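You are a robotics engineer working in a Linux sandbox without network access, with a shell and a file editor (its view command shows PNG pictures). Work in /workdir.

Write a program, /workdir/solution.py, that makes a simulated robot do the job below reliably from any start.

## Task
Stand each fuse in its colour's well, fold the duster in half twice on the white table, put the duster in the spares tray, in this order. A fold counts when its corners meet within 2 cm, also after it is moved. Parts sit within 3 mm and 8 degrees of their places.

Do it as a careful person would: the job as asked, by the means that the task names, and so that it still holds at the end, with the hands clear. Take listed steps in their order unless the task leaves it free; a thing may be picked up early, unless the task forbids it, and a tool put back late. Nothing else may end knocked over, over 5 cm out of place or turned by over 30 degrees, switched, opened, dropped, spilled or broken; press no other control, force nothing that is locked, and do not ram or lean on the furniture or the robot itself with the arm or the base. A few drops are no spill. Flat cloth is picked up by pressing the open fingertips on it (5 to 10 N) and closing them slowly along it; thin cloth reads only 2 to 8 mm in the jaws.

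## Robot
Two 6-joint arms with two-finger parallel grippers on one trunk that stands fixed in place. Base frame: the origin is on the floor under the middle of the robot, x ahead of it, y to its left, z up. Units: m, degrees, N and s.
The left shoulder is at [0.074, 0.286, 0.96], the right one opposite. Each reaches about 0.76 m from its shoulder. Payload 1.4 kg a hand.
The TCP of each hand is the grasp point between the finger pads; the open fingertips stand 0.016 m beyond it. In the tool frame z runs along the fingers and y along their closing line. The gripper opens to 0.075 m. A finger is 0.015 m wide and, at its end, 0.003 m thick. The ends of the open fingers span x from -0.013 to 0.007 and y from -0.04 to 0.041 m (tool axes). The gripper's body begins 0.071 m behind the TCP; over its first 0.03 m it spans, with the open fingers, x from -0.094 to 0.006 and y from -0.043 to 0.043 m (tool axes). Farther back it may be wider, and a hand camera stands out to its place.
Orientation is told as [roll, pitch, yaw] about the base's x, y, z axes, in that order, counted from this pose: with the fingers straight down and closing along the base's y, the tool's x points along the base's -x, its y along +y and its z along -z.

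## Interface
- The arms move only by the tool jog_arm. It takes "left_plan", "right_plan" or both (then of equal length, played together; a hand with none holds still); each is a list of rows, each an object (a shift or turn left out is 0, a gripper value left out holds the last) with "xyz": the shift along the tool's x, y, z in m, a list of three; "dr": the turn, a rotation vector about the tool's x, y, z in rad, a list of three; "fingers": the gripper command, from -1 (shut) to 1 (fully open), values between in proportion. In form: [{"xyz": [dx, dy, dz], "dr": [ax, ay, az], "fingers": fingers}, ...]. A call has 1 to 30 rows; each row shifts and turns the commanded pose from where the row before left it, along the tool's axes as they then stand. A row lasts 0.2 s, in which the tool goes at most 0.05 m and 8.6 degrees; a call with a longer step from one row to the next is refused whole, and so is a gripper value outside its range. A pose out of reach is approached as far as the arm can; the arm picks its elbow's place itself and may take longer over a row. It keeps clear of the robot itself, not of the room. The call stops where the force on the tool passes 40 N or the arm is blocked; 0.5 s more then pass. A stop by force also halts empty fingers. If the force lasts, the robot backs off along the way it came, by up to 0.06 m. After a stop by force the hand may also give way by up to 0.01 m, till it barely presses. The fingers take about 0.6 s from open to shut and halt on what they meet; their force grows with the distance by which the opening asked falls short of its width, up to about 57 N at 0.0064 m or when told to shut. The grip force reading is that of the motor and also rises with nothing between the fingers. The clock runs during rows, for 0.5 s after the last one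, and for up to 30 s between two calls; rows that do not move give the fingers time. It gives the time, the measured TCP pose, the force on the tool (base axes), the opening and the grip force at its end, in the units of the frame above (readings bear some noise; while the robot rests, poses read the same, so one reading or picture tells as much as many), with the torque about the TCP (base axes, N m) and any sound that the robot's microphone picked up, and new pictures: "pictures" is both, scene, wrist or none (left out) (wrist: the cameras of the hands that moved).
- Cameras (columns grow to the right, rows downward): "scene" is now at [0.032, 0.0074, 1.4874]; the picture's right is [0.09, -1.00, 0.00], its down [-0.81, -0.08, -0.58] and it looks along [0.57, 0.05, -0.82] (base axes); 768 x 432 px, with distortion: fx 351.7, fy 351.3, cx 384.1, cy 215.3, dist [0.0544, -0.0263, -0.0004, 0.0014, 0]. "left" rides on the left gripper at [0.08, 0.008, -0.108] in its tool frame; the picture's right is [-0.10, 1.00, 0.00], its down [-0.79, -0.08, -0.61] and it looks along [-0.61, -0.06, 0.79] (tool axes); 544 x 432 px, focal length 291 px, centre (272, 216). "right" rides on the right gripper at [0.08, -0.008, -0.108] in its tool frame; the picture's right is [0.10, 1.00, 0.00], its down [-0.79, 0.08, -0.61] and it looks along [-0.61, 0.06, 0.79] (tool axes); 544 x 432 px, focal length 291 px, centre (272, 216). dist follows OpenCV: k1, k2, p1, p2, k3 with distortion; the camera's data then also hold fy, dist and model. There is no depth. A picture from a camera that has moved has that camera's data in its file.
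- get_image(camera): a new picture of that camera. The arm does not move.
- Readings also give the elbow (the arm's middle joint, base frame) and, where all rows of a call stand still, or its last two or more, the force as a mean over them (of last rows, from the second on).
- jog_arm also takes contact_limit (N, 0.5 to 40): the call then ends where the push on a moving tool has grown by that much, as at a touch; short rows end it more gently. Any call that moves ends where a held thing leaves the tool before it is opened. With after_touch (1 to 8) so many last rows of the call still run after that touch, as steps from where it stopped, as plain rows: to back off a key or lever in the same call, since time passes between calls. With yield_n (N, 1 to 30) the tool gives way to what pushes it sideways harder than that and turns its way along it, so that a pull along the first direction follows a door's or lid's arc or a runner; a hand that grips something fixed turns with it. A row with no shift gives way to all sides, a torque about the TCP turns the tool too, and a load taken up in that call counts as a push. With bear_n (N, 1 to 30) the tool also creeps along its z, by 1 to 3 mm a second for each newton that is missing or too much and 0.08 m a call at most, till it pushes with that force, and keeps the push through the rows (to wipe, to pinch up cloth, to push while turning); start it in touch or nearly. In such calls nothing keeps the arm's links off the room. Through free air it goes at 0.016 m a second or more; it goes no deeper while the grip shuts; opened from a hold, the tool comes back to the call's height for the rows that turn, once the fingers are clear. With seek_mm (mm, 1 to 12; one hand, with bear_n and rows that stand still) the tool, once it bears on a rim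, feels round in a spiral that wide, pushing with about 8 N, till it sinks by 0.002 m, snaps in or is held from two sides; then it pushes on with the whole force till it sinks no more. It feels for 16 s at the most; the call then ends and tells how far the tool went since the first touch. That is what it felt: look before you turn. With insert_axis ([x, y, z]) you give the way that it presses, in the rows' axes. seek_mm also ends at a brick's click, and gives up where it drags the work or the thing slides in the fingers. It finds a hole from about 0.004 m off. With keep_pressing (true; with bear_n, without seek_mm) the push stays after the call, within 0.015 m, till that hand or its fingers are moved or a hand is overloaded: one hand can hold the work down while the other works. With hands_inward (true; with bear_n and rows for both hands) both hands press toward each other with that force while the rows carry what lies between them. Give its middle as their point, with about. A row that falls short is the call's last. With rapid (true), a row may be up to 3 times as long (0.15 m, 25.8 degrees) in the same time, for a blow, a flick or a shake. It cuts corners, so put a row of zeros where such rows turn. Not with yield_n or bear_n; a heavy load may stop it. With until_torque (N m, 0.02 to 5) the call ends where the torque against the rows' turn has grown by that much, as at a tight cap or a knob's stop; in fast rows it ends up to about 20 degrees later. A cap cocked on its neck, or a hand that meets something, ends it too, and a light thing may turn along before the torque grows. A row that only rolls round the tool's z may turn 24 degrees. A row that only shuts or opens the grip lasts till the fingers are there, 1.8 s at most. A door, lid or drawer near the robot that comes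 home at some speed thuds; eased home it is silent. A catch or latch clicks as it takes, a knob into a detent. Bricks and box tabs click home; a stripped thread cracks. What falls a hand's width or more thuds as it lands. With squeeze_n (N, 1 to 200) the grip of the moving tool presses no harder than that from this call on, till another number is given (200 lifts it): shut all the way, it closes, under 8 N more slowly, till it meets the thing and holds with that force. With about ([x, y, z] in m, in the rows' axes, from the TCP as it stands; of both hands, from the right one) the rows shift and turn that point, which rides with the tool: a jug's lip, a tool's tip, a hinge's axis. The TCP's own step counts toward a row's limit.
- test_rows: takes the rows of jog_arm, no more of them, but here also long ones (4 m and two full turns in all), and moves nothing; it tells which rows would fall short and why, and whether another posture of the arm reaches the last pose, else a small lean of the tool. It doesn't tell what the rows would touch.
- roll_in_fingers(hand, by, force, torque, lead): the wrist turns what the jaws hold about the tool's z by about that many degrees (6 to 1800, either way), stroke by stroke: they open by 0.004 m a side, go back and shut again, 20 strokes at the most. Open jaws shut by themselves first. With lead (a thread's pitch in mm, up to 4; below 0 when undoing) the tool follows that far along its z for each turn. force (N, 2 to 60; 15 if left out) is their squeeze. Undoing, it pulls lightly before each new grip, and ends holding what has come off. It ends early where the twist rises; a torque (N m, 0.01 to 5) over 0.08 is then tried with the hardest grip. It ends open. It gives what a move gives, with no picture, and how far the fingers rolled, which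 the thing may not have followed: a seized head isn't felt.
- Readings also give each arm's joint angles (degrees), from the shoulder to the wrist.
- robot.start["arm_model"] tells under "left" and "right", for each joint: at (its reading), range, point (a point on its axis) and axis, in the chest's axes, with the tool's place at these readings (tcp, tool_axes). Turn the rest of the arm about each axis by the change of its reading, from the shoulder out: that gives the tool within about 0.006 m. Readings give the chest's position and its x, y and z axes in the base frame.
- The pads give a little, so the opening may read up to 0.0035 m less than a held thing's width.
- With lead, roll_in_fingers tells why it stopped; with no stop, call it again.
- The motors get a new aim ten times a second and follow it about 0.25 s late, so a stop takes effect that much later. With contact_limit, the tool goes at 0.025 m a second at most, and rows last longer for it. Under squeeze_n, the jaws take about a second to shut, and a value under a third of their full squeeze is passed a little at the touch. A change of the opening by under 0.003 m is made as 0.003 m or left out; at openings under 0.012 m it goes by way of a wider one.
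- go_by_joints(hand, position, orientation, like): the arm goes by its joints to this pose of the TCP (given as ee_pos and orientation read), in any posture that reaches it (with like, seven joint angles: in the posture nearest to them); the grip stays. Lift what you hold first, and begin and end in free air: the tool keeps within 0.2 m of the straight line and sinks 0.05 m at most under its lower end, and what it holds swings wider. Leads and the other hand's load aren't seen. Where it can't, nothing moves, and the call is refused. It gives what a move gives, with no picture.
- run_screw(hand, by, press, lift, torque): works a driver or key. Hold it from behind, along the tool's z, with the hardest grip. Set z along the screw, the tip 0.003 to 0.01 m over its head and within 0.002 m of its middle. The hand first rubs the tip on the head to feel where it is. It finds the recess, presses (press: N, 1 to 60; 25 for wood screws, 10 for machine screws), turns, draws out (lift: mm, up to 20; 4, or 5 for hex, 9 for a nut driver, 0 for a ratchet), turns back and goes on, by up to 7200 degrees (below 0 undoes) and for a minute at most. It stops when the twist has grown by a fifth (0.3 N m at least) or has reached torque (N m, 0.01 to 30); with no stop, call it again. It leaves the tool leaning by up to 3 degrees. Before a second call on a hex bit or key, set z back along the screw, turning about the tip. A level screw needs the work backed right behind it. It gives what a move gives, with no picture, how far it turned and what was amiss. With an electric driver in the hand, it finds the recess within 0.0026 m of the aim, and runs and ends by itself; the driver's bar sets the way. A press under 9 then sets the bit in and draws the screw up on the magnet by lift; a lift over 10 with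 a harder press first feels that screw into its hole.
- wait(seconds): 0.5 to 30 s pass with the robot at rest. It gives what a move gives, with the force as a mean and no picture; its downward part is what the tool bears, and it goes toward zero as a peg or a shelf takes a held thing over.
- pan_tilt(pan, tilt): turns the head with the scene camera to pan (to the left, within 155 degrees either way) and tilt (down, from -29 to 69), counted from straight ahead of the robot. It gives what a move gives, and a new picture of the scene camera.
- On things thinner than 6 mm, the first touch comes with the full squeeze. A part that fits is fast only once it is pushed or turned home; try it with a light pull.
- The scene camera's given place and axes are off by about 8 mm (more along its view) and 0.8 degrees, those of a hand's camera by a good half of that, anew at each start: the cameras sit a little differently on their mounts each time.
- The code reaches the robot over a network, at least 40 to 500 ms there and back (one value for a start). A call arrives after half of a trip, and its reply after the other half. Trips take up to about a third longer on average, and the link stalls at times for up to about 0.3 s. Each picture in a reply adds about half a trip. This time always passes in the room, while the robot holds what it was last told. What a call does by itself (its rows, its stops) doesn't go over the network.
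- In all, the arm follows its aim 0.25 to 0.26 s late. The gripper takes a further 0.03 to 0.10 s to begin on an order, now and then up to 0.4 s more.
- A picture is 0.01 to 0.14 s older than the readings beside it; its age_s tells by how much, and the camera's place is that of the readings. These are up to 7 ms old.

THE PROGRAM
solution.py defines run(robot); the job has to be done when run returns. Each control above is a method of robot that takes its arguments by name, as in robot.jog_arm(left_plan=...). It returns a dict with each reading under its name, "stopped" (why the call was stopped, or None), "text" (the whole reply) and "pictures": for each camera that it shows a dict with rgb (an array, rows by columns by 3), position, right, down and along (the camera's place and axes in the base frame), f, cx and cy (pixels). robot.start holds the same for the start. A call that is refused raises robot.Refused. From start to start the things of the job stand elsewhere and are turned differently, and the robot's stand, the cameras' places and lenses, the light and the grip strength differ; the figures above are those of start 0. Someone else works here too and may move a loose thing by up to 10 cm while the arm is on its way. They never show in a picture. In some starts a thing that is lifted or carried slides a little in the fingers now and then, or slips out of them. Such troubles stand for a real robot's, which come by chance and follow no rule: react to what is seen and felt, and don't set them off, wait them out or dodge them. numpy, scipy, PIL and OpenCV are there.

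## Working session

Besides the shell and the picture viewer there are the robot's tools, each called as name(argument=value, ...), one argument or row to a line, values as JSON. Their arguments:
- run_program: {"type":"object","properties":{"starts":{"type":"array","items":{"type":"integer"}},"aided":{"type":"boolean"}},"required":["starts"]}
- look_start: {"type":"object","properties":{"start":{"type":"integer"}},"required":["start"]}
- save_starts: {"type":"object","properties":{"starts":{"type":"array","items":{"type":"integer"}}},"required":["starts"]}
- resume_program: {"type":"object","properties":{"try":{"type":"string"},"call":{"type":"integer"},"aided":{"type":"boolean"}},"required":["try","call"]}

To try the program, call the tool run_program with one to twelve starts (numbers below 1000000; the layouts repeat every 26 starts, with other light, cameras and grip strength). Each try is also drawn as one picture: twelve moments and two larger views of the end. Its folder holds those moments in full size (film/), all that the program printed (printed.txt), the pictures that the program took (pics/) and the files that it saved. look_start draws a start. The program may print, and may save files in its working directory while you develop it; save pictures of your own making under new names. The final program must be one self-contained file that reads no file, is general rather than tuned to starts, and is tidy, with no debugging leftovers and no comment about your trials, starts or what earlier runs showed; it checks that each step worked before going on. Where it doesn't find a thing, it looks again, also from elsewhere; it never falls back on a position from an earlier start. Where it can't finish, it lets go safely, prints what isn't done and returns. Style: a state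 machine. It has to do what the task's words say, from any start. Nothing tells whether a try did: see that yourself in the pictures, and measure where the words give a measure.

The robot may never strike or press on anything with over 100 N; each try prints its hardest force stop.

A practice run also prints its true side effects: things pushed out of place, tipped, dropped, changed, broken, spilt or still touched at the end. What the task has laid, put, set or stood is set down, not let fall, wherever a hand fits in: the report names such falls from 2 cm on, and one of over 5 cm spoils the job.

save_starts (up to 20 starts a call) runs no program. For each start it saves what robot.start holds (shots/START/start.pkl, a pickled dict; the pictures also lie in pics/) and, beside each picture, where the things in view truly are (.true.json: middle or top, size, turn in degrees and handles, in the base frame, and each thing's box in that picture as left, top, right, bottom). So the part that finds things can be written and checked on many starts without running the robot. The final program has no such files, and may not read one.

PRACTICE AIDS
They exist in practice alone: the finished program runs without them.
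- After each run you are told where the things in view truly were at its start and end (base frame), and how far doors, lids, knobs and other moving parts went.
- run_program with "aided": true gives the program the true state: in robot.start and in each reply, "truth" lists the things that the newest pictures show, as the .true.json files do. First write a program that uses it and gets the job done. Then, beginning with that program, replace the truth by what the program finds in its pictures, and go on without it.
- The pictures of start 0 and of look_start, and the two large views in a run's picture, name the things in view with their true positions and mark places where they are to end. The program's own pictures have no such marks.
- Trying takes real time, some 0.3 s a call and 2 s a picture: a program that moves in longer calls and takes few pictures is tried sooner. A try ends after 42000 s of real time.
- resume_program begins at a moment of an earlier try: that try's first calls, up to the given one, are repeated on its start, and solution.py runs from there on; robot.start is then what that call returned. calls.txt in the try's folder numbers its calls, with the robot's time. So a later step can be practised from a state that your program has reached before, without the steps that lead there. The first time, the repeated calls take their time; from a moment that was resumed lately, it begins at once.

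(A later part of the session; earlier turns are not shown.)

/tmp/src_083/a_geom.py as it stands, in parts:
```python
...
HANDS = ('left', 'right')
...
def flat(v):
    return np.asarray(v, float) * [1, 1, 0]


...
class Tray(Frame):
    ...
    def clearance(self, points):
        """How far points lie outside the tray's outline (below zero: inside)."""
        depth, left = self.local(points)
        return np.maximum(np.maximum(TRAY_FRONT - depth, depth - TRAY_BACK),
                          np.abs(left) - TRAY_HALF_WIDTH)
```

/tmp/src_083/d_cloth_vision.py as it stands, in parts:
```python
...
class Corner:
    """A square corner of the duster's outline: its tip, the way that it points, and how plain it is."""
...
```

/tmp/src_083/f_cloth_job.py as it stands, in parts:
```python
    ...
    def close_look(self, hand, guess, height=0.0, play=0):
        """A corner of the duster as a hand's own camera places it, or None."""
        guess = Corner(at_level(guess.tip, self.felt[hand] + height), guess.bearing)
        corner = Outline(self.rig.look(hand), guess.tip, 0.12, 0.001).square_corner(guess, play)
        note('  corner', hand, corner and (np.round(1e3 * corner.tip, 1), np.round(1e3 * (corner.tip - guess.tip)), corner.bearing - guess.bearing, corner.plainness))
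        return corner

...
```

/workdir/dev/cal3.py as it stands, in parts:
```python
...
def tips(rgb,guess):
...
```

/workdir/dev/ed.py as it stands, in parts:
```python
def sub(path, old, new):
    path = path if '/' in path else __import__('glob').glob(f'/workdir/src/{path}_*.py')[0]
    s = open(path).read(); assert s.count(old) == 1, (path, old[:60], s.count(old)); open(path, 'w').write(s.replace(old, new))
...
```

View /tmp/a.png

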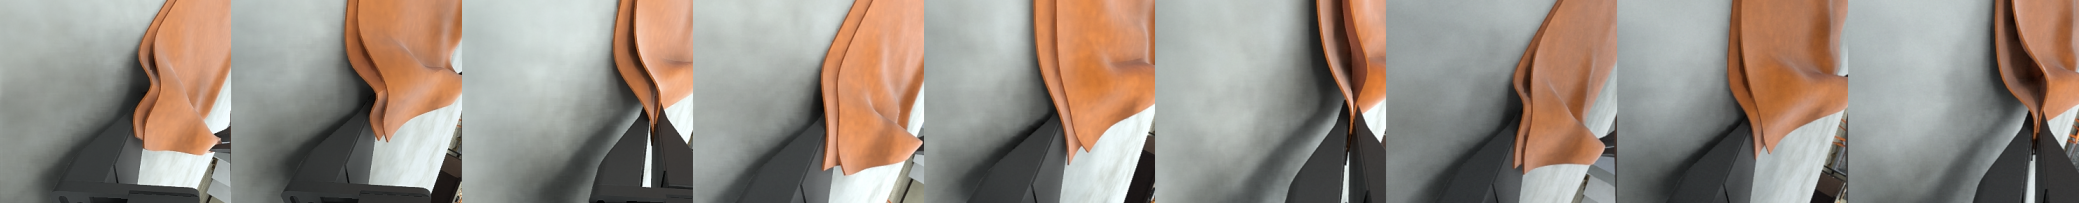

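```bash
cd /workdir && cat src/f_cloth_job.py
```

```text
    # ------------------------------------------------------------------------ handling cloth

    def holds_cloth(self, hands=HANDS):
        return all(0.0006 < self.rig.opening(hand) < 0.016 for hand in hands)

    def close_look(self, hand, guess, height=0.0, play=0):
        """A corner of the duster as a hand's own camera places it, or None."""
        guess = Corner(at_level(guess.tip, self.felt[hand] + height), guess.bearing)
        corner = Outline(self.rig.look(hand), guess.tip, 0.12, 0.001).square_corner(guess, play)
        note('  corner', hand, corner and (np.round(1e3 * corner.tip, 1), np.round(1e3 * (corner.tip - guess.tip)), corner.bearing - guess.bearing, corner.plainness))
        return corner

    def hover(self, pinches, height=0.06):
        self.rig.travel({hand: within_reach(hand, *tips_at(*pinch.spot(Pinch.OPENING, height)))
                         for hand, pinch in pinches.items()},
                        self.level(height + 0.04), opening=Pinch.OPENING)

    def approach(self, corners, plan, height=0.0):
        """Hover over corners and see them from close by; gives the pinches planned for them."""
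        self.hover({hand: plan(hand, corner) for hand, corner in corners.items()})
        seen = {hand: self.close_look(hand, corner, height, 18) for hand, corner in corners.items()}
        return {hand: plan(hand, seen[hand]) for hand in seen} if all(seen.values()) else None

    def pinch_up(self, pinches):
        """Press the open fingertips down and close them slowly; tells whether they hold cloth."""
        rig = self.rig
        rises = rig.press({hand: pinch.spot(Pinch.OPENING) for hand, pinch in pinches.items()},
                          Pinch.FORCE)
        if rises is None:
            return False
        for hand, pinch in pinches.items():
            pinch.pin = pinch.pin + rises[hand] * UP
            self.felt[hand] = pinch.pin[2] - pinch.thickness
        widths = np.linspace(Pinch.OPENING, 0.015, 8)[1:]
        rig.move({hand: [pressing(hand, *pinch.spot(width), Pinch.FORCE) for width in [*widths, 0.004]]
                  for hand, pinch in pinches.items()}, opening=[*widths, 0], onward=True)
        for hand in pinches:
            if rig.opening(hand) > 0.009 or rig.reply[hand + '_gripper_force'] < 30:
                rig.grip([hand], 0)
        note('   closed', {h: (round(1e3 * rig.opening(h), 1), p.lean, np.round(1e3 * (rig.fingertips(h) - p.pin)))
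                           for h, p in pinches.items()})
        return self.holds_cloth(pinches)

    def scoop(self, way, wide):
        """Slide the right hand's lower fingertip from the table through spots (point, axes), and
        close on the cloth that has come to lie on it; gives how thick that reads."""
        rig = self.rig
        rig.travel({'right': tips_at(*jaws(*way[0], wide, 0.04))}, self.level(0.07), opening=wide)
        rises = rig.press({'right': jaws(*way[0], wide, 0)}, 1)
        if rises is None:
            return 0.0
        for spot in way[1:]:
            force = -0.5 if spot[0][2] > way[0][0][2] else 1
            rig.move({'right': [pressing('right', *jaws(*spot, wide, rises['right']), force)]},
                     step=0.006, onward=True)
            note('   slid', np.round(1e3 * (rig.fingertips('right') - jaws(*spot, wide, rises['right'])[0])), far_tip(self, jaws))
        widths = np.linspace(wide, 0.012, 5)[1:]
        rig.move({'right': [tips_at(*jaws(*way[-1], width, rises['right'] + 0.003)) for width in widths]},
                 opening=widths - [0.002, 0.003, 0.006, 0.012], onward=True)
        rig.grip(['right'], 0)
        note('   closed', {'right': (round(1e3 * rig.opening('right'), 1), 0)}, peek(self, ['right', 'scene'][:3 - self.folds]), in_tool(self))
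        return rig.opening('right') if self.holds_cloth(['right']) else 0.0

    def from_the_right(self, points, slope):
        """Upright-closing axes that point as far to the left as lets the right hand reach points."""
        for by in range(60, 0, -5):
            axes = sidelong(self.tray.yaw + by, slope, -90)
            if all(reachable('right', *tips_at(point, axes), elbow=30) for point in points):
                break
        note('   by', by)
        return axes

    def lead(self, spots, **options):
        """Lead each hand's fingertips through its spots (point, axes), as near as they reach."""
        return self.rig.move({hand: [within_reach(hand, *tips_at(*spot)) for spot in way]
                              for hand, way in spots.items()}, **options)

    def sweep(self, path, step, yaws=None, **options):
        """Lead both hands abreast over the bench: path gives depth, half their span and height."""
        yaws = yaws or self.yaws
        self.lead({hand: [(self.bench.point(depth, side * half, height), tool(yaws[hand]))
                          for depth, half, height in path] for hand, side in SIDE.items()},
                  step=step, **options)

    def set_down(self, spots):
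        """Lead the held cloth through its spots, and to the last of them with care."""
        self.lead({hand: way[:-1] for hand, way in spots.items()}, step=0.012, onward=True)
        self.rig.arrive({hand: within_reach(hand, *tips_at(*way[-1])) for hand, way in spots.items()},
                        passes=2)
        note('   aimed', {h: np.round(1e3 * self.rig.fingertips(h), 1) for h in spots}, peek(self, spots if self.folds else []))

    def let_go(self, hands=HANDS, opening=0.06):
        """Open the fingers and lift them off the cloth."""
        rig = self.rig
        rig.grip(hands, opening)
        self.lead({hand: [(rig.fingertips(hand) + rise * UP, rig.pose(hand)[1]) for rise in (0.002, 0.06)]
                   for hand in hands}, step=0.012, onward=True)

    def slip_out(self, hand, bearing, opening, swing=0 * UP, climb=0.15):
        """Open a hand a little, and draw its lower finger out from under the cloth."""
        rig = self.rig
        tips, axes = rig.fingertips(hand), rig.pose(hand)[1]
        rig.grip([hand], opening)
        self.lead({hand: [(tips + by * toward(bearing) + rise * UP, turn(by / 0.055 * swing) @ axes)
                          for by, rise in ((0.025, 0.015 * climb), (0.042, 0.045 * climb), (0.055, 0.06))]},
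                  step=0.008, onward=True)
        note('   released', peek(self, [hand]))

    def drop_step(self):
        """Lower whatever cloth is held onto the table and let go, to begin anew from how it lies."""
        rig = self.rig
        low = {hand: [(at_level(rig.fingertips(hand), self.level(0.03)), rig.pose(hand)[1])]
               for hand in HANDS if self.holds_cloth([hand])}
        if low:
            self.lead(low, step=0.02)
        self.let_go()
        return self.survey_duster

    # ---------------------------------------------------------------- spreading the duster

    def choose_places(self):
        """Choose the bench (the middle of the near edge of the spread duster), and the place for
        the second fold (the near right corner of the strip): both near, but well on the table."""
        def on_table(*points):
            return all(tray.over_table(point, 0.02) for point in points)

        tray = self.tray
        benches = [Frame([x, y, tray.table], yaw) for x, y, yaw in itertools.product(
            np.arange(0.3, 0.45, 0.005), np.arange(0.18, 0.3, 0.01), range(2, 16, 2))]
        benches = [bench for bench in benches
                   if on_table(bench.point(-0.01, -0.19), bench.point(-0.01, 0.19))
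                   and all(tray.clearance(bench.point(depth, -0.19)) > 0.05 for depth in (0, 0.18, 0.3))]
        places = [Frame([x, y, tray.table], 15) for x, y in itertools.product(
            np.arange(0.385, 0.45, 0.005), np.arange(0.08, 0.15, 0.005))]
        places = [place for place in places if tray.clearance(place.origin) > 0.2
                  and on_table(place.origin, place.point(0, DUSTER_SIDE))]
        if not (benches and places):
            raise Trouble('there is no room within reach to fold the duster')
        self.bench = min(benches, key=lambda bench: bench.origin @ [1, 0.5, 0] + 0.001 * bench.yaw)
        self.place, self.felt = places[0], dict.fromkeys(HANDS, tray.table)
        note('bench', self.bench.origin, self.bench.yaw, self.place.origin)
        return self.survey_duster

    def survey_duster(self):
        """See from the head how the duster lies, and so whether the last step has worked."""
        self.park(['left'])
        self.park()
        view = self.rig.look('scene')
        outline = Outline(view, self.bench.point(0.2, -0.1), 0.6)
        if outline.area < 0.008:
            self.turn_head(self.attempt('find the duster', 5))
            return self.survey_duster
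        self.duster, depth, width = outline.box(self.place.yaw)
        note('survey', self.duster.origin, self.duster.yaw, 'size', depth, width, outline.area / (depth * width))
        self.corners = {hand: outline.farthest(self.duster.yaw + 135 * SIDE[hand]) for hand in HANDS}
        oblong = abs(outline.area / (depth * width) - 1) < 0.08
        long = abs(gap(*[corner.tip for corner in self.corners.values()]) - DUSTER_SIDE) < 0.025
        off_half = np.abs(np.array([depth, width]) - DUSTER_SIDE / 2)
        if self.folds == 2 and oblong and off_half.max() < 0.035:
            over_tray = Outline(view, self.tray.point(TRAY_BAY, 0.2, TRAY_HEIGHT), 0.5)
            note('   in tray', [1e3 * np.array([v.min(), v.max()]) for v in self.tray.local(over_tray.rim)])
            return self.finish if self.tray.clearance(over_tray.rim).max() < 0.01 else self.place_square
        if self.folds and oblong and long and off_half[0] < 0.016:
            self.folds = 1
            return self.place_strip
        self.folds = 0
        if long and depth > 0.28:
            return self.pinch_edge
        self.corners = outline.plainest_pair()
        return self.pinch_heap

    def pinch_heap(self):
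        """Take the two corners that lie plainest."""
        def plan(hand, corner):
            ahead = heading(corner.tip - ARM_BASE[hand])
            return Pinch(hand, corner.inside(0.024), ahead + wrapped(corner.bearing - ahead, 90), 0)

        self.attempt('spread the duster', 6)
        if not self.corners:
            raise Trouble('no two corners of the duster lie free')
        self.pinches = self.approach(self.corners, plan)
        return self.lift_heap if self.pinches and self.pinch_up(self.pinches) else self.drop_step

    def lift_heap(self):
        """Raise the held corners, and turn them to point outward and ahead."""
        halfway = {}
        for hand, pinch in self.pinches.items():
            swing = wrapped(self.bench.yaw + 45 * SIDE[hand] - self.corners[hand].bearing)
            self.yaws[hand] = np.clip(pinch.yaw + swing, -110, 125)
            halfway[hand] = (pinch.yaw + self.yaws[hand]) / 2
        self.lead({hand: [pinch.spot(0, 0.025)] for hand, pinch in self.pinches.items()},
                  step=0.012, onward=True)
        self.sweep([(0.16, 0.13, 0.16)], 0.03, halfway)
        return self.spread if self.holds_cloth() else self.drop_step

    def spread(self):
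        """Let the duster hang from its corners, and lay it down away from the robot."""
        self.sweep([(0.12, 0.15, 0.3), (0.06, 0.16, 0.39), (0, 0.16, 0.39)], 0.03)
        self.sweep([*np.linspace((0.01, 0.162, 0.35), (0.3, 0.162, 0.08), 7), (0.32, 0.162, 0.03)], 0.022)
        self.let_go()
        return self.survey_duster

    # ---------------------------------------------------------------------- the first fold

    def pinch_edge(self):
        """Take the near corners of the spread duster."""
        def plan(hand, corner):
            return Pinch(hand, corner.inside(EDGE_PINCH[hand]), corner.bearing - 90 * SIDE[hand], SIDE[hand])

        self.attempt('make the first fold', 9)
        self.refolds = []
        self.pinches = self.approach(self.corners, plan)
        return self.lift_edge if self.pinches and self.pinch_up(self.pinches) else self.drop_step

    def lift_edge(self):
        """Raise the held corners, and turn them as they are to be laid down."""
        self.yaws = {hand: self.bench.yaw + 45 * SIDE[hand] for hand in HANDS}
        self.lead({hand: [(pinch.pin + 0.025 * UP, tool(pinch.yaw, pinch.lean))]
                   for hand, pinch in self.pinches.items()}, step=0.012, onward=True)
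        if not self.holds_cloth():
            return self.drop_step
        self.sweep([(0.03, 0.16, 0.15)], 0.03)
        return self.lay_half

    def lay_half(self):
        """Let the duster hang, and lay its lower half down with the free edge toward the robot.

        Drawing the held edge taut tells how far from its corners the hands have it."""
        rig = self.rig
        self.attempt('lay the duster out', 16)
        self.sweep([(0, 0.166, 0.3), (-0.06, 0.169, 0.405)], 0.03)
        self.sweep([(-0.04, 0.169, 0.38), *np.linspace((0.05, 0.169, 0.328), (0.27, 0.169, 0.11), 6)],
                   0.022, onward=True)
        self.sweep([(0.27, 0.186, 0.11)], 0.006, onward=True)
        self.span = gap(*[rig.fingertips(hand) for hand in HANDS])
        self.sweep([(0.27, self.span / 2 - 0.005, 0.11)], 0.008, onward=True)
        note('taut', round(1e3 * self.span), [round(1e3 * rig.opening(hand), 1) for hand in HANDS])
        return self.fold_back if self.holds_cloth() else self.drop_step

    def arc(self, corners, yaw, *stages):
        """The hands' spots on their way round the first crease to the free corners.

        Each stage tells how far round (degrees), and how much slack the cloth has there. The left
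        hand has gathered more cloth, and so keeps nearer to the crease."""
        ways, inward = {}, (DUSTER_SIDE - self.span) / 2 + 0.004
        gathered = sum(self.refolds) + 0.3 * max(0, 0.35 - self.span)
        for hand, corner in corners.items():
            free = Frame(at_level(corner.tip, self.felt[hand]), yaw)
            crease, ways[hand] = Frame(free.point(DUSTER_SIDE / 2, EDGE_SHIFT - SIDE[hand] * inward), yaw), []
            for angle, slack in stages:
                radius = DUSTER_SIDE / 2 - EDGE_INSET[hand] - slack
                if hand == 'left':
                    radius -= gathered + np.interp(angle, (150, 167), (0.012, 0))
                ways[hand].append((crease.point(*radius * toward(angle)[[0, 2, 1]]),
                                   tool(yaw + 45 * SIDE[hand])))
        return ways

    def fold_back(self):
        """Bring the held corners back onto the free ones."""
        outline = Outline(self.rig.look('scene'), self.bench.point(0.1, 0), 0.35)
        if outline.area < 0.03:
            return self.drop_step
        left, right = (outline.farthest(self.bench.yaw + 135 * SIDE[hand]).tip for hand in HANDS)
        yaw, middle = heading(left - right) - 90, (left + right) / 2
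        depth, along = Frame(middle, yaw).local(outline.rim)
        crooked = np.ptp(depth[(depth < 0.06) & (np.abs(along) < 0.165)])
        note('laid', middle, yaw, gap(left, right), crooked)
        if abs(gap(left, right) - DUSTER_SIDE) > 0.035 or gap(middle, self.bench.origin) > 0.16:
            return self.drop_step
        if crooked > 0.014 and self.tries['lay the duster out'] % 4:
            return self.lay_half
        edge = Frame(middle, yaw - 3.5)
        free = {hand: Corner(edge.point(0, side * DUSTER_SIDE / 2), edge.yaw + 135 * side)
                for hand, side in SIDE.items()}
        self.lead(self.arc(free, yaw, (88, 0.031), (107, 0.02), (124, 0.014)), step=0.016)
        seen = {}
        for stage in (150, 0.018), (159, 0.015), (146, 0.036), (160, 0.005):
            self.lead(self.arc(free, yaw, stage), step=0.014)
            seen = {hand: seen.get(hand) or self.close_look(hand, free[hand]) for hand in HANDS}
            free = {hand: seen[hand] or free[hand] for hand in HANDS}
            if all(seen.values()):
                break
        self.set_down(self.arc(free, yaw, (167, 0.006), (172, 0.005)))
        self.duster = Frame(free['right'].tip, yaw)
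        return self.check_crease

    def check_crease(self):
        """See, before letting go, whether the left end is doubled evenly; if not, fold again.

        Where its upper layer was drawn too far, the left hand then keeps nearer to the crease."""
        rig, yaw = self.rig, self.duster.yaw
        end = Frame(at_level(rig.fingertips('left'), self.felt['left'] + LAYER), yaw)
        outer, inner = end.point(0.09, -0.03), at_level(end.point(0.09, -0.085), self.level(LAYER))
        at_end = Outline(rig.look('left'), outer, 0.16, 0.001).across(outer, yaw) or 0
        width = Outline(rig.look('scene'), inner, 0.2).across(inner, yaw) or 0.19
        note('   crease left', at_end)
        note('   crease scene', width)
        too_far = width < max(0.176, at_end + 0.0015)
        if (too_far or width > 0.196) and len(self.refolds) < 3:
            self.refolds.append(0.006 if too_far else 0)
            return self.lay_half
        self.let_go(opening=FULL_OPENING)
        self.folds = 1
        return self.survey_duster

    # --------------------------------------------------------------------- the second fold

    def place_strip(self):
        """Slide the strip, under a fingertip at each end, to where both hands reach its right end."""
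        def plan(hand, corner):
            return Pinch(hand, corner.inside(0.05), corner.bearing - 90 * SIDE[hand], 0, 2)

        rig = self.rig
        self.attempt('make the second fold', 6)
        pinches = self.approach(self.corners, plan, LAYER)
        if not pinches:
            return self.survey_duster
        span, starts, ends, axes = gap(pinches['left'].pin, pinches['right'].pin), {}, {}, {}
        for hand, pinch in pinches.items():
            starts[hand] = pinch.pin + 0.03 * toward(pinch.yaw - 45 * SIDE[hand])
            ends[hand] = at_level(self.place.point(0.065, 0.036 + span * (hand == 'left')), pinch.pin[2])
            yaw = heading(starts[hand] + ends[hand] - 2 * ARM_BASE[hand])
            lean = max(Pinch(hand, point, yaw, 0).lean for point in (starts[hand], ends[hand]))
            axes[hand] = tool(yaw, lean + 6 * (hand == 'right'))
        rig.travel({hand: tips_at(starts[hand] + 0.04 * UP, axes[hand]) for hand in HANDS},
                   self.level(0.04), opening=0)
        rises = rig.press({hand: (starts[hand], axes[hand]) for hand in HANDS}, 4)
        if rises is None:
            return self.drop_step
        rig.move({hand: [pressing(hand, ends[hand] + rises[hand] * UP, axes[hand], 4)] for hand in HANDS},
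                 step=0.008, onward=True)
        self.let_go(opening=0)
        return self.raise_end

    def raise_end(self):
        """Pinch the strip's right end at its crease in the left hand, and raise it a little."""
        def plan(hand, corner):
            pin = Frame(corner.tip, corner.bearing + 45).point(*CREASE_PINCH)
            pinch = Pinch(hand, at_level(pin, self.felt[hand]), corner.bearing + 45, -1, 2)
            pinch.lean += 6
            return pinch

        place, yaw = self.place, self.place.yaw
        self.lead({'left': [(place.point(0.1, 0.3, 0.1), tool(yaw)),
                            (place.point(0.19, 0.25, 0.08), tool(yaw))],
                   'right': [(place.point(0.02, 0, 0.11), sidelong(yaw + 40, 60, -70)),
                             (place.point(-0.005, -0.025, 0.07), sidelong(yaw + 55, 35, -90))]})
        self.pinches = self.approach({'left': Corner(place.point(0.18, 0), yaw - 45)}, plan, 3 * LAYER)
        corner = self.close_look('right', Corner(place.origin, yaw - 135), 2 * LAYER)
        if not (corner and self.pinches and self.pinch_up(self.pinches)):
            return self.drop_step
        self.duster = Frame(at_level(corner.tip, self.felt['right']), yaw)
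        pinch = self.pinches['left']
        self.lead({'left': [(Frame(pinch.pin, yaw).point(-0.001 * share, 0, 0.032 * share),
                             stance(yaw, pinch.lean, 34 * share)) for share in (0.4, 1)]},
                  step=0.012, onward=True)
        return self.take_corners

    def take_corners(self):
        """Run a finger of the right hand under the raised end to its two corners, and take them."""
        end = self.duster
        corner = self.close_look('right', Corner(end.point(0.015, 0.003), end.yaw - 135), 2 * LAYER, 12)
        drawn = np.clip(end.local(corner.tip)[0], 0.008, 0.045) if corner else 0.024
        note('   end', end.point(drawn, -0.008), far_tip(self, None, None), drawn)
        entry = end.local(self.rig.fingertips('left'))[0] - 0.063
        way = ((entry, -0.02, 0, 55), (entry, 0.046, 0, 55), (entry - 0.005, 0.046, 0.024, 55),
               (drawn + 0.02, 0.022, 0.004, 19))
        held = self.scoop([(end.point(*spot), sidelong(end.yaw + by, 28, -90)) for *spot, by in way], 0.064)
        return self.fold_over if held > TWO_LAYERS else self.drop_step

    def fold_over(self):
        """Lift the right end, which draws the strip along, and turn it over onto the left end."""
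        def spots(origins, *stages):
            """Each stage: how far left and up, and the right hand's bearing, slope and roll."""
            return {hand: [(Frame(origins[hand], yaw).point(0, left, height),
                            stance(yaw - 26, 0, 50) if hand == 'left' else sidelong(yaw + by, slope, roll))
                           for left, height, by, slope, roll in stages] for hand in HANDS}

        def landings():
            return {hand: Frame(at_level(end.origin, self.felt[hand]), yaw).point(*LANDING[hand])
                    for hand in HANDS}

        rig, yaw = self.rig, self.place.yaw
        grips = {hand: at_level(rig.fingertips(hand), self.felt[hand]) for hand in HANDS}
        self.lead(spots(grips, (-0.02, 0.05, 19, 32, -75), (-0.16, 0.085, 12, 35, -45),
                        (-0.215, 0.13, 5, 35, -20), (-0.25, 0.15, 0, 35, -10)), step=0.014, onward=True)
        outline = Outline(rig.look('scene'), self.place.point(0.1, 0, 0.003), 0.25)
        if outline.area < 0.012 or not self.holds_cloth():
            return self.drop_step
        end = outline.left_end(yaw)
        note('   stack', end.origin, end.yaw, end.local(rig.fingertips('right')), in_tool(self))
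        yaw, ahead = end.yaw, end.local(rig.fingertips('right'))[0] - LANDING['right'][0]
        end = Frame(end.point(np.clip(ahead, -0.014, -0.002), 0), yaw)
        self.lead(spots(landings(), (-0.125, 0.096, -6, 38, 30), (-0.073, 0.058, -12, 38, 60)),
                  step=0.014, onward=True)
        end = self.left_end_from_close(end)
        goals = landings()
        self.lead(spots(goals, (-0.042, 0.032, -14, 38, 60), (-0.014, 0.01, -17, 38, 85)),
                  step=0.012, onward=True)
        point = at_level(end.point(0.14, -0.025), self.felt['left'] + 2 * LAYER)
        edge = Outline(rig.look('left'), point, 0.055, 0.001).border(point, yaw + 90)
        note('   edge', None if edge is None else end.local(edge))
        if edge is not None:
            goals['left'] += np.clip(end.local(edge)[1], -0.012, 0.018) * toward(yaw + 90)
        # A taut edge draws the hands together: the right one then has it far from its corners.
        drawn = sum(side * (goals[hand] - rig.fingertips(hand)) for hand, side in SIDE.items()) @ toward(yaw)
        goals['right'] += 1.4 * np.clip(drawn, 0, 0.012) * toward(yaw)
        self.set_down(spots(goals, (-0.006, 0.005, -17, 38, 85), (0, 0, -17, 38, 85)))
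        note('   landed', in_tool(self))
        self.slip_out('left', yaw + 90, 0.026)
        aside = rig.fingertips('left') + 0.1 * toward(yaw + 80) + 0.02 * UP
        self.lead({'left': [(aside, stance(yaw - 10, 15, 45))]})
        note('   alone', in_tool(self))
        self.slip_out('right', yaw + 110, 0.016, np.radians(20) * UP)
        self.folds = 2
        return self.survey_duster

    def left_end_from_close(self, end):
        """The strip's near left corner, bettered by what the right hand's camera sees of its edges."""
        point = at_level(end.point(0.04, -0.04), self.felt['right'] + 2 * LAYER)
        outline = Outline(self.rig.look('right'), point, 0.12, 0.001)
        near = outline.border(point, end.yaw + 180)
        note('   near', None if near is None else end.local(near), peek(self, ['scene']))
        if near is not None:
            end = Frame(end.point(np.clip(end.local(near)[0], -0.015, 0.015), 0), end.yaw)
        left = outline.border(end.point(0.045, -0.025), end.yaw + 90)
        note('   left', None if left is None else end.local(left))
        if left is not None:
            end = Frame(end.point(0, 0.6 * np.clip(end.local(left)[1] - 0.004, -0.012, 0.01)), end.yaw)
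        return end

    # ----------------------------------------------------------------------- into the tray

    def place_square(self):
        """Slide the folded duster into line with the bay, under the left fingertips, which stay on it."""
        rig, tray = self.rig, self.tray
        self.attempt('put the duster in the tray', 5)
        goal = Frame(tray.point(TRAY_BAY - 0.11, TRAY_HALF_WIDTH + 0.18), tray.yaw)
        start, end = (Pinch('left', at_level(frame.point(*SQUARE_PIN), self.felt['left']),
                            frame.yaw - 30, 0, 4) for frame in (self.duster, goal))
        start.lean = end.lean = max(start.lean, end.lean) + 4
        self.hover({'left': start}, 0.03)
        rises = rig.press({'left': start.spot(Pinch.OPENING)}, 4)
        if rises is None:
            return self.drop_step
        rig.move({'left': [pressing('left', *end.spot(Pinch.OPENING, rises['left']), 4)]},
                 step=0.012, onward=True)
        self.duster = goal
        return self.take_square

    def take_square(self):
        """Take the folded duster by its right edge, which is the second crease."""
        rig, lookout = self.rig, self.duster.point(-0.005, -0.025, 0.07)
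        rig.travel({'right': tips_at(lookout, self.from_the_right([lookout], 35))},
                   self.level(0.12), opening=0)
        guess = Corner(at_level(self.duster.origin, self.felt['right'] + 3 * LAYER), self.duster.yaw - 135)
        outline = Outline(rig.look('right'), guess.tip, 0.12, 0.001)
        if outline.area < 0.004:
            return self.drop_step
        corner = outline.square_corner(guess, 6) or outline.farthest(guess.bearing)
        note('  corner', 'right', np.round(1e3 * corner.tip, 1), np.round(1e3 * (corner.tip - guess.tip)), corner.bearing - guess.bearing, corner.plainness)
        square = Frame(at_level(corner.tip, self.felt['right']), (corner.bearing + 135 + self.duster.yaw) / 2)
        again = (self.attempt('take up the folded duster', 9) - 1) % 3
        bite = SQUARE_BITE + 0.005 * again
        way = [square.point(*spot)
               for spot in ((0.165, -0.022), (0.165, bite), (0.09, bite + 0.011), (0.09, bite))]
        axes = self.from_the_right([point + rise * UP for point in way for rise in (0.02, 0.07)], 18)
        if self.scoop([(point, axes) for point in way], 0.048) < FOUR_LAYERS - 0.0003 * again:
            self.slip_out('right', heading(axes @ WRIST_IN_TOOL), 0.02)
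            return self.take_square if again < 2 else self.drop_step
        self.let_go(['left'], Pinch.OPENING)
        self.park(['left'])
        return self.stow

    def stow(self):
        """Draw the duster along the table, over the tray's rim and into its bay."""
        def point(left, height):
            along = np.interp(left, (0.15, first), (TRAY_BAY, depth))
            return at_level(tray.point(along, left), self.felt['right'] + height)

        rig, tray = self.rig, self.tray
        depth, first = tray.local(rig.fingertips('right'))
        way = [point(*stage)
               for stage in ((first - 0.02, 0.03), (0.17, 0.065), (0.1, 0.065), (0, 0.05), (-0.035, 0.04))]
        axes = self.from_the_right(way + [point(-0.08, 0.026)], 38)
        self.lead({'right': [(stage, axes) for stage in way]}, step=0.01, onward=True)
        outline = Outline(rig.look('scene'), tray.point(TRAY_BAY, 0, 0.02), 0.3)
        if not self.holds_cloth(['right']) or outline.area < 0.008:
            return self.drop_step
        tips, (depths, lefts) = tray.local(rig.fingertips('right')), tray.local(outline.rim)
        end = tray.point(tips[0] + np.clip(TRAY_BAY - (depths.min() + depths.max()) / 2, -0.03, 0.03),
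                         np.clip(tips[1] + 0.094 - lefts.max(), -0.085, -0.045))
        note('   last', tips, tray.local(end), outline.box(tray.yaw)[0].yaw - tray.yaw)
        self.set_down({'right': [(at_level(end, self.felt['right'] + height), axes)
                                 for height in (0.034, 0.026)]})
        back = heading(axes @ WRIST_IN_TOOL)
        self.slip_out('right', back, 0.02, np.radians(24) * toward(back - 90), 0.5)
        return self.survey_duster

    def finish(self):
        self.stowed = True
```

```bash
cd /workdir && sed -n 1,80p src/e_job.py; cat dev/build.py
```

```text
# ------------------------------------------------------------------------------------- the job

# Views of the wells for calibrating: yaw, lean to the left, distance, slant.
RING_VIEWS = {'right': ((0, 0, 0.28, 17), (55, 0, 0.24, 17), (95, 0, 0.25, 17), (-55, 0, 0.24, 17),
                        (0, 16, 0.24, 17), (0, -16, 0.24, 17)),
              'left': ((-60, 0, 0.42, 24), (-110, 0, 0.34, 24), (-70, 0, 0.30, 20), (-15, 0, 0.34, 24))}
# Where to look for a fuse, from the middle well: ahead, to the left.
SEARCH_PLACES = ((-0.09, 0), (-0.09, -0.14), (0.03, -0.14), (0.02, 0), (-0.09, 0.16), (0.05, 0.22),
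                 (0.16, 0), (-0.05, 0.36))
FUSE_OPENING = 0.042

# The first fold (m): how far inside its corner each hand pinches, and how far behind and to the
# left of the free corner it comes down, so that the held corner falls onto that.
EDGE_PINCH = {'left': 0.045, 'right': 0.034}
EDGE_INSET, EDGE_SHIFT = {'left': 0.02, 'right': 0.01}, -0.013
# The second fold (ahead, to the left, up): where the left hand pinches, from the strip's far right
# corner, and where the fingertips come down, from its near left corner.
CREASE_PINCH = (-0.022, 0.045)
LANDING = {'left': (0.148, -0.057, 0.031), 'right': (0.04, -0.043, 0.022)}
# The folded duster: where it is held down, from its near right corner; how deep it is gripped.
SQUARE_PIN, SQUARE_BITE = (0.075, 0.115), 0.036
# The least that layers of the duster read in the jaws.
TWO_LAYERS, FOUR_LAYERS = 0.0022, 0.0032


def fuse_hold(fuse, axes):
    """The TCP for gripping a fuse: as deep as its well lets the fingers go, or the ground."""
    hold = fuse.middle + 0.0085 * UP if fuse.lies else fuse.top - 0.017 * UP
    return hold + axes @ [0.004, 0.0, 0.001]


class Job:
    """The state machine. Each state is a method that does a step and returns the next state."""

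    def __init__(self, robot):
        self.rig, self.tries = Rig(robot), collections.Counter()
        self.tray = None
        self.loose, self.seated = {}, set()     # the fuses on the table; the colours in their wells
        self.fuse = self.held = None            # the fuse in work, and as it sits in the tool's axes
        self.grasp = None                       # the tool's axes for picking it up and for its well
        self.bench = self.place = None          # where the first and the second fold are made
        self.duster = self.corners = None       # its near right corner, and the corners to be taken
        self.pinches, self.yaws = {}, {}        # how the hands took the cloth, and how they carry it
        self.span = None                        # between the hands, with the held edge taut
        self.felt = {}                          # the table's height as each hand has felt it
        self.refolds = []                       # what each repeat of the first fold adds to the inset
        self.folds, self.stowed = 0, False

    def run(self, state):
        while state:
            try:
                state = state()
            except (Trouble, self.rig.robot.Refused) as trouble:
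                print('Stopped:', trouble)
                state = None if state == self.give_up else self.give_up
        steps = {'stand the fuses in their wells': len(self.seated) == len(COLOURS),
                 'fold the duster twice': self.folds == 2, 'put the duster in the tray': self.stowed}
        to_do = [step for step, done in steps.items() if not done]
        print('Not done: ' + '; '.join(to_do) if to_do else 'The job is done.')

    def attempt(self, what, limit):
        self.tries[what] += 1
        if self.tries[what] > limit:
            raise Trouble(f'could not {what}')
        return self.tries[what]

    def level(self, height):
        return self.tray.table + height

    def park(self, hands=HANDS):
        """Take hands out of the head's view, but not beyond the ends of the table."""
        right = self.tray.origin[1] - 0.15 if self.tray else -0.38
        places = {'left': np.array([0.27, 0.46, 0.96]), 'right': np.array([0.27, max(right, -0.48), 0.96])}
        away = {hand: (places[hand], tool(0)) for hand in hands
                if np.linalg.norm(self.rig.pose(hand)[0] - places[hand]) > 0.03}
        if away:
            self.rig.travel(away, self.level(0.14) if self.tray else 0.94)

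    def turn_head(self, attempt):
        """Look another way, differently at each attempt."""
"""build.py [final] | [resume=RUN:CALL] [start=state] [stop=state] [extra=file]"""
import sys,glob,re,ast,pickle
opt=dict((a.split('=',1)+[''])[:2] for a in sys.argv[1:])
parts=[open(f).read() for f in sorted(glob.glob('/workdir/src/[a-y]_*.py'))]
src=''.join(parts)
if 'final' in opt:
    src+=open('/workdir/src/z_main.py').read()
    drop=set()
    for n in ast.walk(ast.parse(src)):
        if isinstance(n,ast.Expr) and isinstance(n.value,ast.Call) and getattr(n.value.func,'id','')=='note': drop|=set(range(n.lineno,n.end_lineno+1))
    src=''.join(l for i,l in enumerate(src.splitlines(True),1) if i not in drop)
else:
    if 'extra' in opt: src+=''.join('\n'+open('/workdir/dev/'+f+'.py').read() for f in opt['extra'].split(','))
    blobs={}
    for item in filter(None,opt.get('resume','').split(',')):
        r,c=item.split(':'); d=(glob.glob(f'/workdir/runs/{r}') or glob.glob(f'/workdir/runs/{r}*'))[0]
        rows=[l.split() for l in open(d+'/states.txt')]
        row=[x for x in rows if (x[0]==c or x[1]==c)][-1 if c.isdigit() else 0]; call=int(row[0])
        L=pickle.load(open(d+'/log.pkl','rb')); call=max([k for k in L if k<=call and 'clock' in L[k][2]] or [call]); key=L[call][2]['clock'] if call in L else float(row[3])
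        blobs[key]=(call,row[2]); print('resume',d[9:],'call',call,row[1])
    src+=open('/workdir/dev/wrap.py').read()+f"\nRESUME={blobs!r}\nSTART_STATE={opt.get('start')!r}\nSTOP_STATE={opt.get('stop')!r}\nVARIANT={opt.get('v')!r}\n"
compile(src,'solution.py','exec'); open('/workdir/solution.py','w').write(src); print(len(src.splitlines()),'lines')
```

```bash
cd /workdir && cat src/d_cloth_vision.py; cat dev/ed.py; sed -n '/^class Tray/,/^class [A-S]/p' src/a_geom.py | head -60
```

```text
# ------------------------------------------------------------------------------------ the duster

class Corner:
    """A square corner of the duster's outline: its tip, the way that it points, and how plain it is."""

    def __init__(self, tip, bearing, plainness=1.0):
        self.tip, self.bearing, self.plainness = np.asarray(tip, float), float(bearing), plainness

    def inside(self, depth):
        return self.tip - depth * toward(self.bearing)


class Outline:
    """The duster as one picture shows it, laid onto a level plane."""

    def __init__(self, view, middle, half=0.45, cell=0.0015):
        self.plan = Plan(middle, half, cell)
        self.rgb, self.seen = view.sample(self.plan.points), view.shows(self.plan.points, 2)
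        red, _, blue = np.moveaxis(view.rgb.astype(np.float32), 2, 0)
        orange = ndimage.binary_dilation(colour_masks(view.rgb)['orange'] & (blue < 0.7 * red))
        warmth = view.sample(self.plan.points, (red - blue) * orange) * self.seen
        plain = cv2.dilate(warmth, np.ones((7, 7), np.uint8))
        labels, _ = ndimage.label((warmth > 0.5 * plain) & (warmth > 25))
        sizes = np.bincount(labels.ravel(), warmth.ravel() ** 2, minlength=2)[1:]
        self.mask = ndimage.binary_fill_holes(labels == 1 + sizes.argmax())
        self.area = self.mask.sum() * cell ** 2
        rims = cv2.findContours(self.mask.astype(np.uint8), cv2.RETR_EXTERNAL, cv2.CHAIN_APPROX_NONE)[0]
        cells = rims[0][:, 0] if rims else np.zeros((0, 2), int)
        self.rim = self.plan.point(cells)
        self.edge = self.rim[ndimage.binary_erosion(self.seen, iterations=3)[cells[:, 1], cells[:, 0]]]

    def corners(self, side=0.03):
        """The places where two straight edges of this length meet squarely, the plainest first."""
        count, found = int(side / self.plan.cell), []
        if len(self.rim) < 6 * count:
            return found
        before, after = np.roll(self.rim, count, 0) - self.rim, np.roll(self.rim, -count, 0) - self.rim
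        bend = np.arctan2(np.cross(before, after)[:, 2], (before * after).sum(1)) % (2 * np.pi)
        for index in np.nonzero((bend == ndimage.minimum_filter1d(bend, count, mode='wrap'))
                                & (bend < 2.2))[0]:
            lines = []
            for way in (-1, 1):
                points = self.rim[(index + way * np.arange(3, count + 1)) % len(self.rim), :2]
                _, spread, axes = np.linalg.svd(points - points.mean(0), full_matrices=False)
                along = axes[0] * np.sign(axes[0] @ (points[-1] - points[0]))
                lines.append((points.mean(0), along, spread[1] / np.sqrt(len(points))))
            (first, one, rough), (second, other, rougher) = lines
            angle = np.degrees(np.arccos(np.clip(one @ other, -1, 1)))
            if abs(angle - 90) < 35:
                tip = first + one * np.linalg.solve(np.array([one, -other]).T, second - first)[0]
                tip = at_level(tip, self.rim[0, 2])
                misfit = np.array([(angle - 90) / 20, rough / 0.0012, rougher / 0.0012,
                                   gap(tip, self.rim[index]) / 0.006])
                found.append(Corner(tip, heading(-one - other), np.exp(-0.5 * misfit @ misfit)))
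        return sorted(found, key=lambda corner: -corner.plainness)

    def plainest_pair(self):
        """The two plainest corners that may share an edge and that the hands get at, or None."""
        pairs = [dict(zip(HANDS, sorted(pair, key=lambda corner: -corner.tip[1])))
                 for pair in itertools.combinations(self.corners(), 2)
                 if gap(pair[0].tip, pair[1].tip) < DUSTER_SIDE + 0.03]
        pairs = [pair for pair in pairs
                 if all(abs(heading(pair[hand].tip - ARM_BASE[hand])) < 62 for hand in HANDS)]
        return max(pairs, default=None, key=lambda pair: np.prod([c.plainness for c in pair.values()]))

    def square_corner(self, guess, play=0):
        """The corner near a guess and turned from it by no more than play (degrees), or None."""
        fits = [self.fitted(Corner(guess.tip, guess.bearing + by)) for by in range(-play, play + 1, 3)]
        return max(filter(None, fits), default=None,
                   key=lambda corner: corner.plainness - 0.005 * abs(corner.bearing - guess.bearing))

    def fitted(self, guess, reach=0.045):
        """The corner near a guess, as its two edges place it, even if its tip is bent; or None."""
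        rim = self.edge[np.linalg.norm(flat(self.edge - guess.tip), axis=1) < reach]
        if len(rim) < 20:
            return None
        tip = rim[np.argmax(rim @ toward(guess.bearing))]
        normals, scatters, lengths = (toward(guess.bearing + 45), toward(guess.bearing - 45)), [], []
        for _ in range(2):
            for normal, along in (normals, normals[::-1]):
                out, back = (self.edge - tip) @ normal, (tip - self.edge) @ along
                edge = out[(back > 0.008) & (back < 0.032) & (np.abs(out) < 0.014)]
                if len(edge) < 0.012 / self.plan.cell:
                    return None
                shift = np.median(edge)
                tip = tip + shift * normal
                scatters.append(np.median(np.abs(edge - shift)))
                lengths.append(np.exp(-((out - shift)[(back > 0) & (back < 0.07)] / 0.003) ** 2).sum())
        plainness = sum(lengths[2:]) * self.plan.cell / 0.14
        return Corner(tip, guess.bearing, plainness) if max(scatters[2:]) < 0.003 else None

    def farthest(self, bearing):
        return Corner(self.rim[np.argmax(self.rim @ toward(bearing))], bearing)

    def border(self, point, bearing):
        """Where the cloth ends, going from a point on it along a bearing; None if that isn't seen."""
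        way = Frame(point, bearing)
        depth, left = way.local(self.edge)
        ahead = depth[(np.abs(left) < 0.015) & (depth > 0)]
        return way.point(np.median(ahead), 0) if len(ahead) else None

    def across(self, point, bearing):
        """How long the cloth is along a bearing, through a point on it; None if that isn't seen."""
        ends = [self.border(point, bearing + by) for by in (0, 180)]
        return None if any(end is None for end in ends) else gap(*ends)

    def left_end(self, yaw):
        """The near left corner of a strip that is turned near to a yaw, as its edges place it."""
        tip = Frame(self.farthest(yaw + 135).tip, yaw)
        points = [self.border(tip.point(depth, left), yaw + by) for depth, left, by in (
            (0.045, -0.04, 90), (0.15, -0.04, 90), (0.04, -0.11, 180), (0.04, -0.03, 180))]
        if any(point is None for point in points):
            return tip
        yaw = (heading(points[1] - points[0]) + heading(points[3] - points[2]) - 90) / 2
        end = Frame((points[0] + points[1]) / 2, yaw)
        return Frame(end.point(end.local(points[3])[0], 0), yaw)

    def box(self, yaw):
        """The rectangle that fits, turned near to a yaw: its near right corner, depth and width."""
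        yaw += wrapped(cv2.minAreaRect(self.rim[:, :2].astype(np.float32))[2] - yaw, 90)
        middle = Frame(self.plan.points[self.mask].mean(0), yaw)
        local = middle.local(self.rim)
        (near, far), (right, left) = [
            [np.median(out[(way * out > 0) & (np.abs(along) <= 0.7 * np.abs(along).max())])
             for way in (-1, 1)] for out, along in (local, local[::-1])]
        return Frame(middle.point(near, right), yaw), far - near, left - right


def jaws(point, axes, opening, rise):
    """The point between the fingertips, and their axes, where the lower one is over a point."""
    return point + axes[:, 1] * (opening + 0.0046) / 2 + rise * UP, axes


class Pinch:
    """A way of taking flat cloth: one fingertip pins it down while the outer one sweeps in to it.

    outer is 1 for the finger on the hand's left, -1 for the other, and 0 if both are to sweep."""
    OPENING, FORCE = 0.052, 7

    def __init__(self, hand, pin, yaw, outer, layers=1):
        self.thickness = layers * PRESSED_LAYER
        self.pin, self.yaw, self.outer = pin + self.thickness * UP, yaw, outer
        for self.lean in range(0, 51, 2):
            spots = self.spot(self.OPENING), self.spot(self.OPENING, 0.025), self.spot(0.02)
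            if all(reachable(hand, *tips_at(*spot), elbow=30) for spot in spots):
                break

    def spot(self, opening, rise=0.0):
        """The point between the fingertips, and axes tilted to keep the outer one on the table."""
        span = opening + 0.0046
        tilt = min(np.degrees((self.thickness + 0.00125) / span) - 1, 11)
        axes = stance(self.yaw, self.lean, self.outer * tilt)
        return self.pin + self.outer * axes[:, 1] * span / 2 + rise * UP, axes


def sub(path, old, new):
    path = path if '/' in path else __import__('glob').glob(f'/workdir/src/{path}_*.py')[0]
    s = open(path).read(); assert s.count(old) == 1, (path, old[:60], s.count(old)); open(path, 'w').write(s.replace(old, new))
def cut(path, start, end, new):
    """replace from the start text up to (not including) the end text (None: end of file)"""
    path = path if '/' in path else __import__('glob').glob(f'/workdir/src/{path}_*.py')[0]
    s = open(path).read(); assert s.count(start) == 1, (start, s.count(start)); i = s.index(start); j = len(s) if end is None else s.index(end, i + 1)
    open(path, 'w').write(s[:i] + new + s[j:])
class Tray(Frame):
    """The spares tray, placed by its middle well; heights count from the table."""

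    def __init__(self, origin, yaw, order):
        super().__init__(origin, yaw)
        self.order, self.table = list(order), self.origin[2] - WELL_TOP

    def point(self, depth, left, height=0.0):
        return super().point(depth, left, height - WELL_TOP)

    def well(self, colour):
        return self.point(0, WELL_PITCH * (2 - self.order.index(colour)), WELL_TOP)

    def over_table(self, point, margin=0.0):
        depth, left = self.local(point)
        return min(depth - TABLE_FRONT, TABLE_BACK - depth, left - TABLE_RIGHT, TABLE_LEFT - left) > margin

    def ground(self, point):
        """The height that a thing rests at there: on the block with the wells, or on the table."""
        return WELL_TOP if self.clearance(point) < 0 and self.local(point)[0] < -TRAY_FRONT else 0

    def clearance(self, points):
        """How far points lie outside the tray's outline (below zero: inside)."""
        depth, left = self.local(points)
        return np.maximum(np.maximum(TRAY_FRONT - depth, depth - TRAY_BACK),
                          np.abs(left) - TRAY_HALF_WIDTH)
```

```bash
cd /workdir && cat > /tmp/e.py <<'EOF'
from ed import *
sub('f', """        way = ((entry, -0.02, 0, 55), (entry, 0.046, 0, 55), (entry - 0.005, 0.046, 0.024, 55),
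               (drawn + 0.02, 0.022, 0.004, 19))
""", """        way = ((entry, -0.02, 0, 55), (entry, 0.046, 0, 55), (entry - 0.005, 0.046, 0.024, 55),
               (drawn + 0.012, 0.041, 0.004, 55), (drawn + 0.02, 0.022, 0.004, 19))
""")
sub('e', "LANDING = {'left': (0.148, -0.057, 0.031), 'right': (0.04, -0.043, 0.022)}", "LANDING = {'left': (0.144, -0.057, 0.031), 'right': (0.036, -0.043, 0.022)}")
sub('f', "1.4 * np.clip(drawn, 0, 0.012)", "1.1 * np.clip(drawn, 0, 0.012)")
sub('e', "{'left': 0.02, 'right': 0.01}, -0.013", "{'left': 0.02, 'right': 0.008}, -0.013")
sub('f', """            seen = {hand: seen.get(hand) or self.close_look(hand, free[hand]) for hand in HANDS}
            free = {hand: seen[hand] or free[hand] for hand in HANDS}
""", """            seen = {hand: self.close_look(hand, free[hand]) or seen.get(hand) for hand in HANDS}
            shift = sum(flat(seen[hand].tip - free[hand].tip) for hand in HANDS if seen[hand])
            free = {hand: seen[hand] or Corner(free[hand].tip + shift, free[hand].bearing) for hand in HANDS}
""")
sub('f', """                         np.clip(tips[1] + 0.094 - lefts.max(), -0.085, -0.045))
""", """                         np.clip(tips[1] + np.ptp(depths) / 2 - 0.004 - lefts.max(), -0.085, -0.035))
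""")
sub('f', """            return self.finish if self.tray.clearance(over_tray.rim).max() < 0.01 else self.place_square
""", """            return self.finish if self.tray.clearance(over_tray.rim).max() < 0.025 else self.place_square
""")
EOF
PYTHONPATH=dev python /tmp/e.py && grep -n "def flat" -A3 src/a_geom.py && python dev/build.py extra=w2 && V=0 python dev/mock.py 3 c | tail -5; cat dev/w2.py
```

```text
55:def flat(v):
56-    return np.asarray(v, float) * [1, 1, 0]
57-
58-
2061 lines
The job is done.
time 18.068387508392334
def pinch_heap(self, old=Job.pinch_heap): return old(self) if self.tries['spread the duster'] < 3 and not self.tries['make the second fold'] else None
Job.pinch_heap = pinch_heap
def place_strip(self, old=Job.place_strip): return old(self) if self.tries['make the second fold'] < 2 else None
Job.place_strip = place_strip
def place_square(self, old=Job.place_square): return old(self) if self.tries['put the duster in the tray'] < 2 and self.tray.clearance(self.duster.origin) > 0 else None
Job.place_square = place_square
TABLE = [dict()]
def drop_step(self, old=Job.drop_step): return old(self) if self.folds < 2 else None
Job.drop_step = drop_step
```

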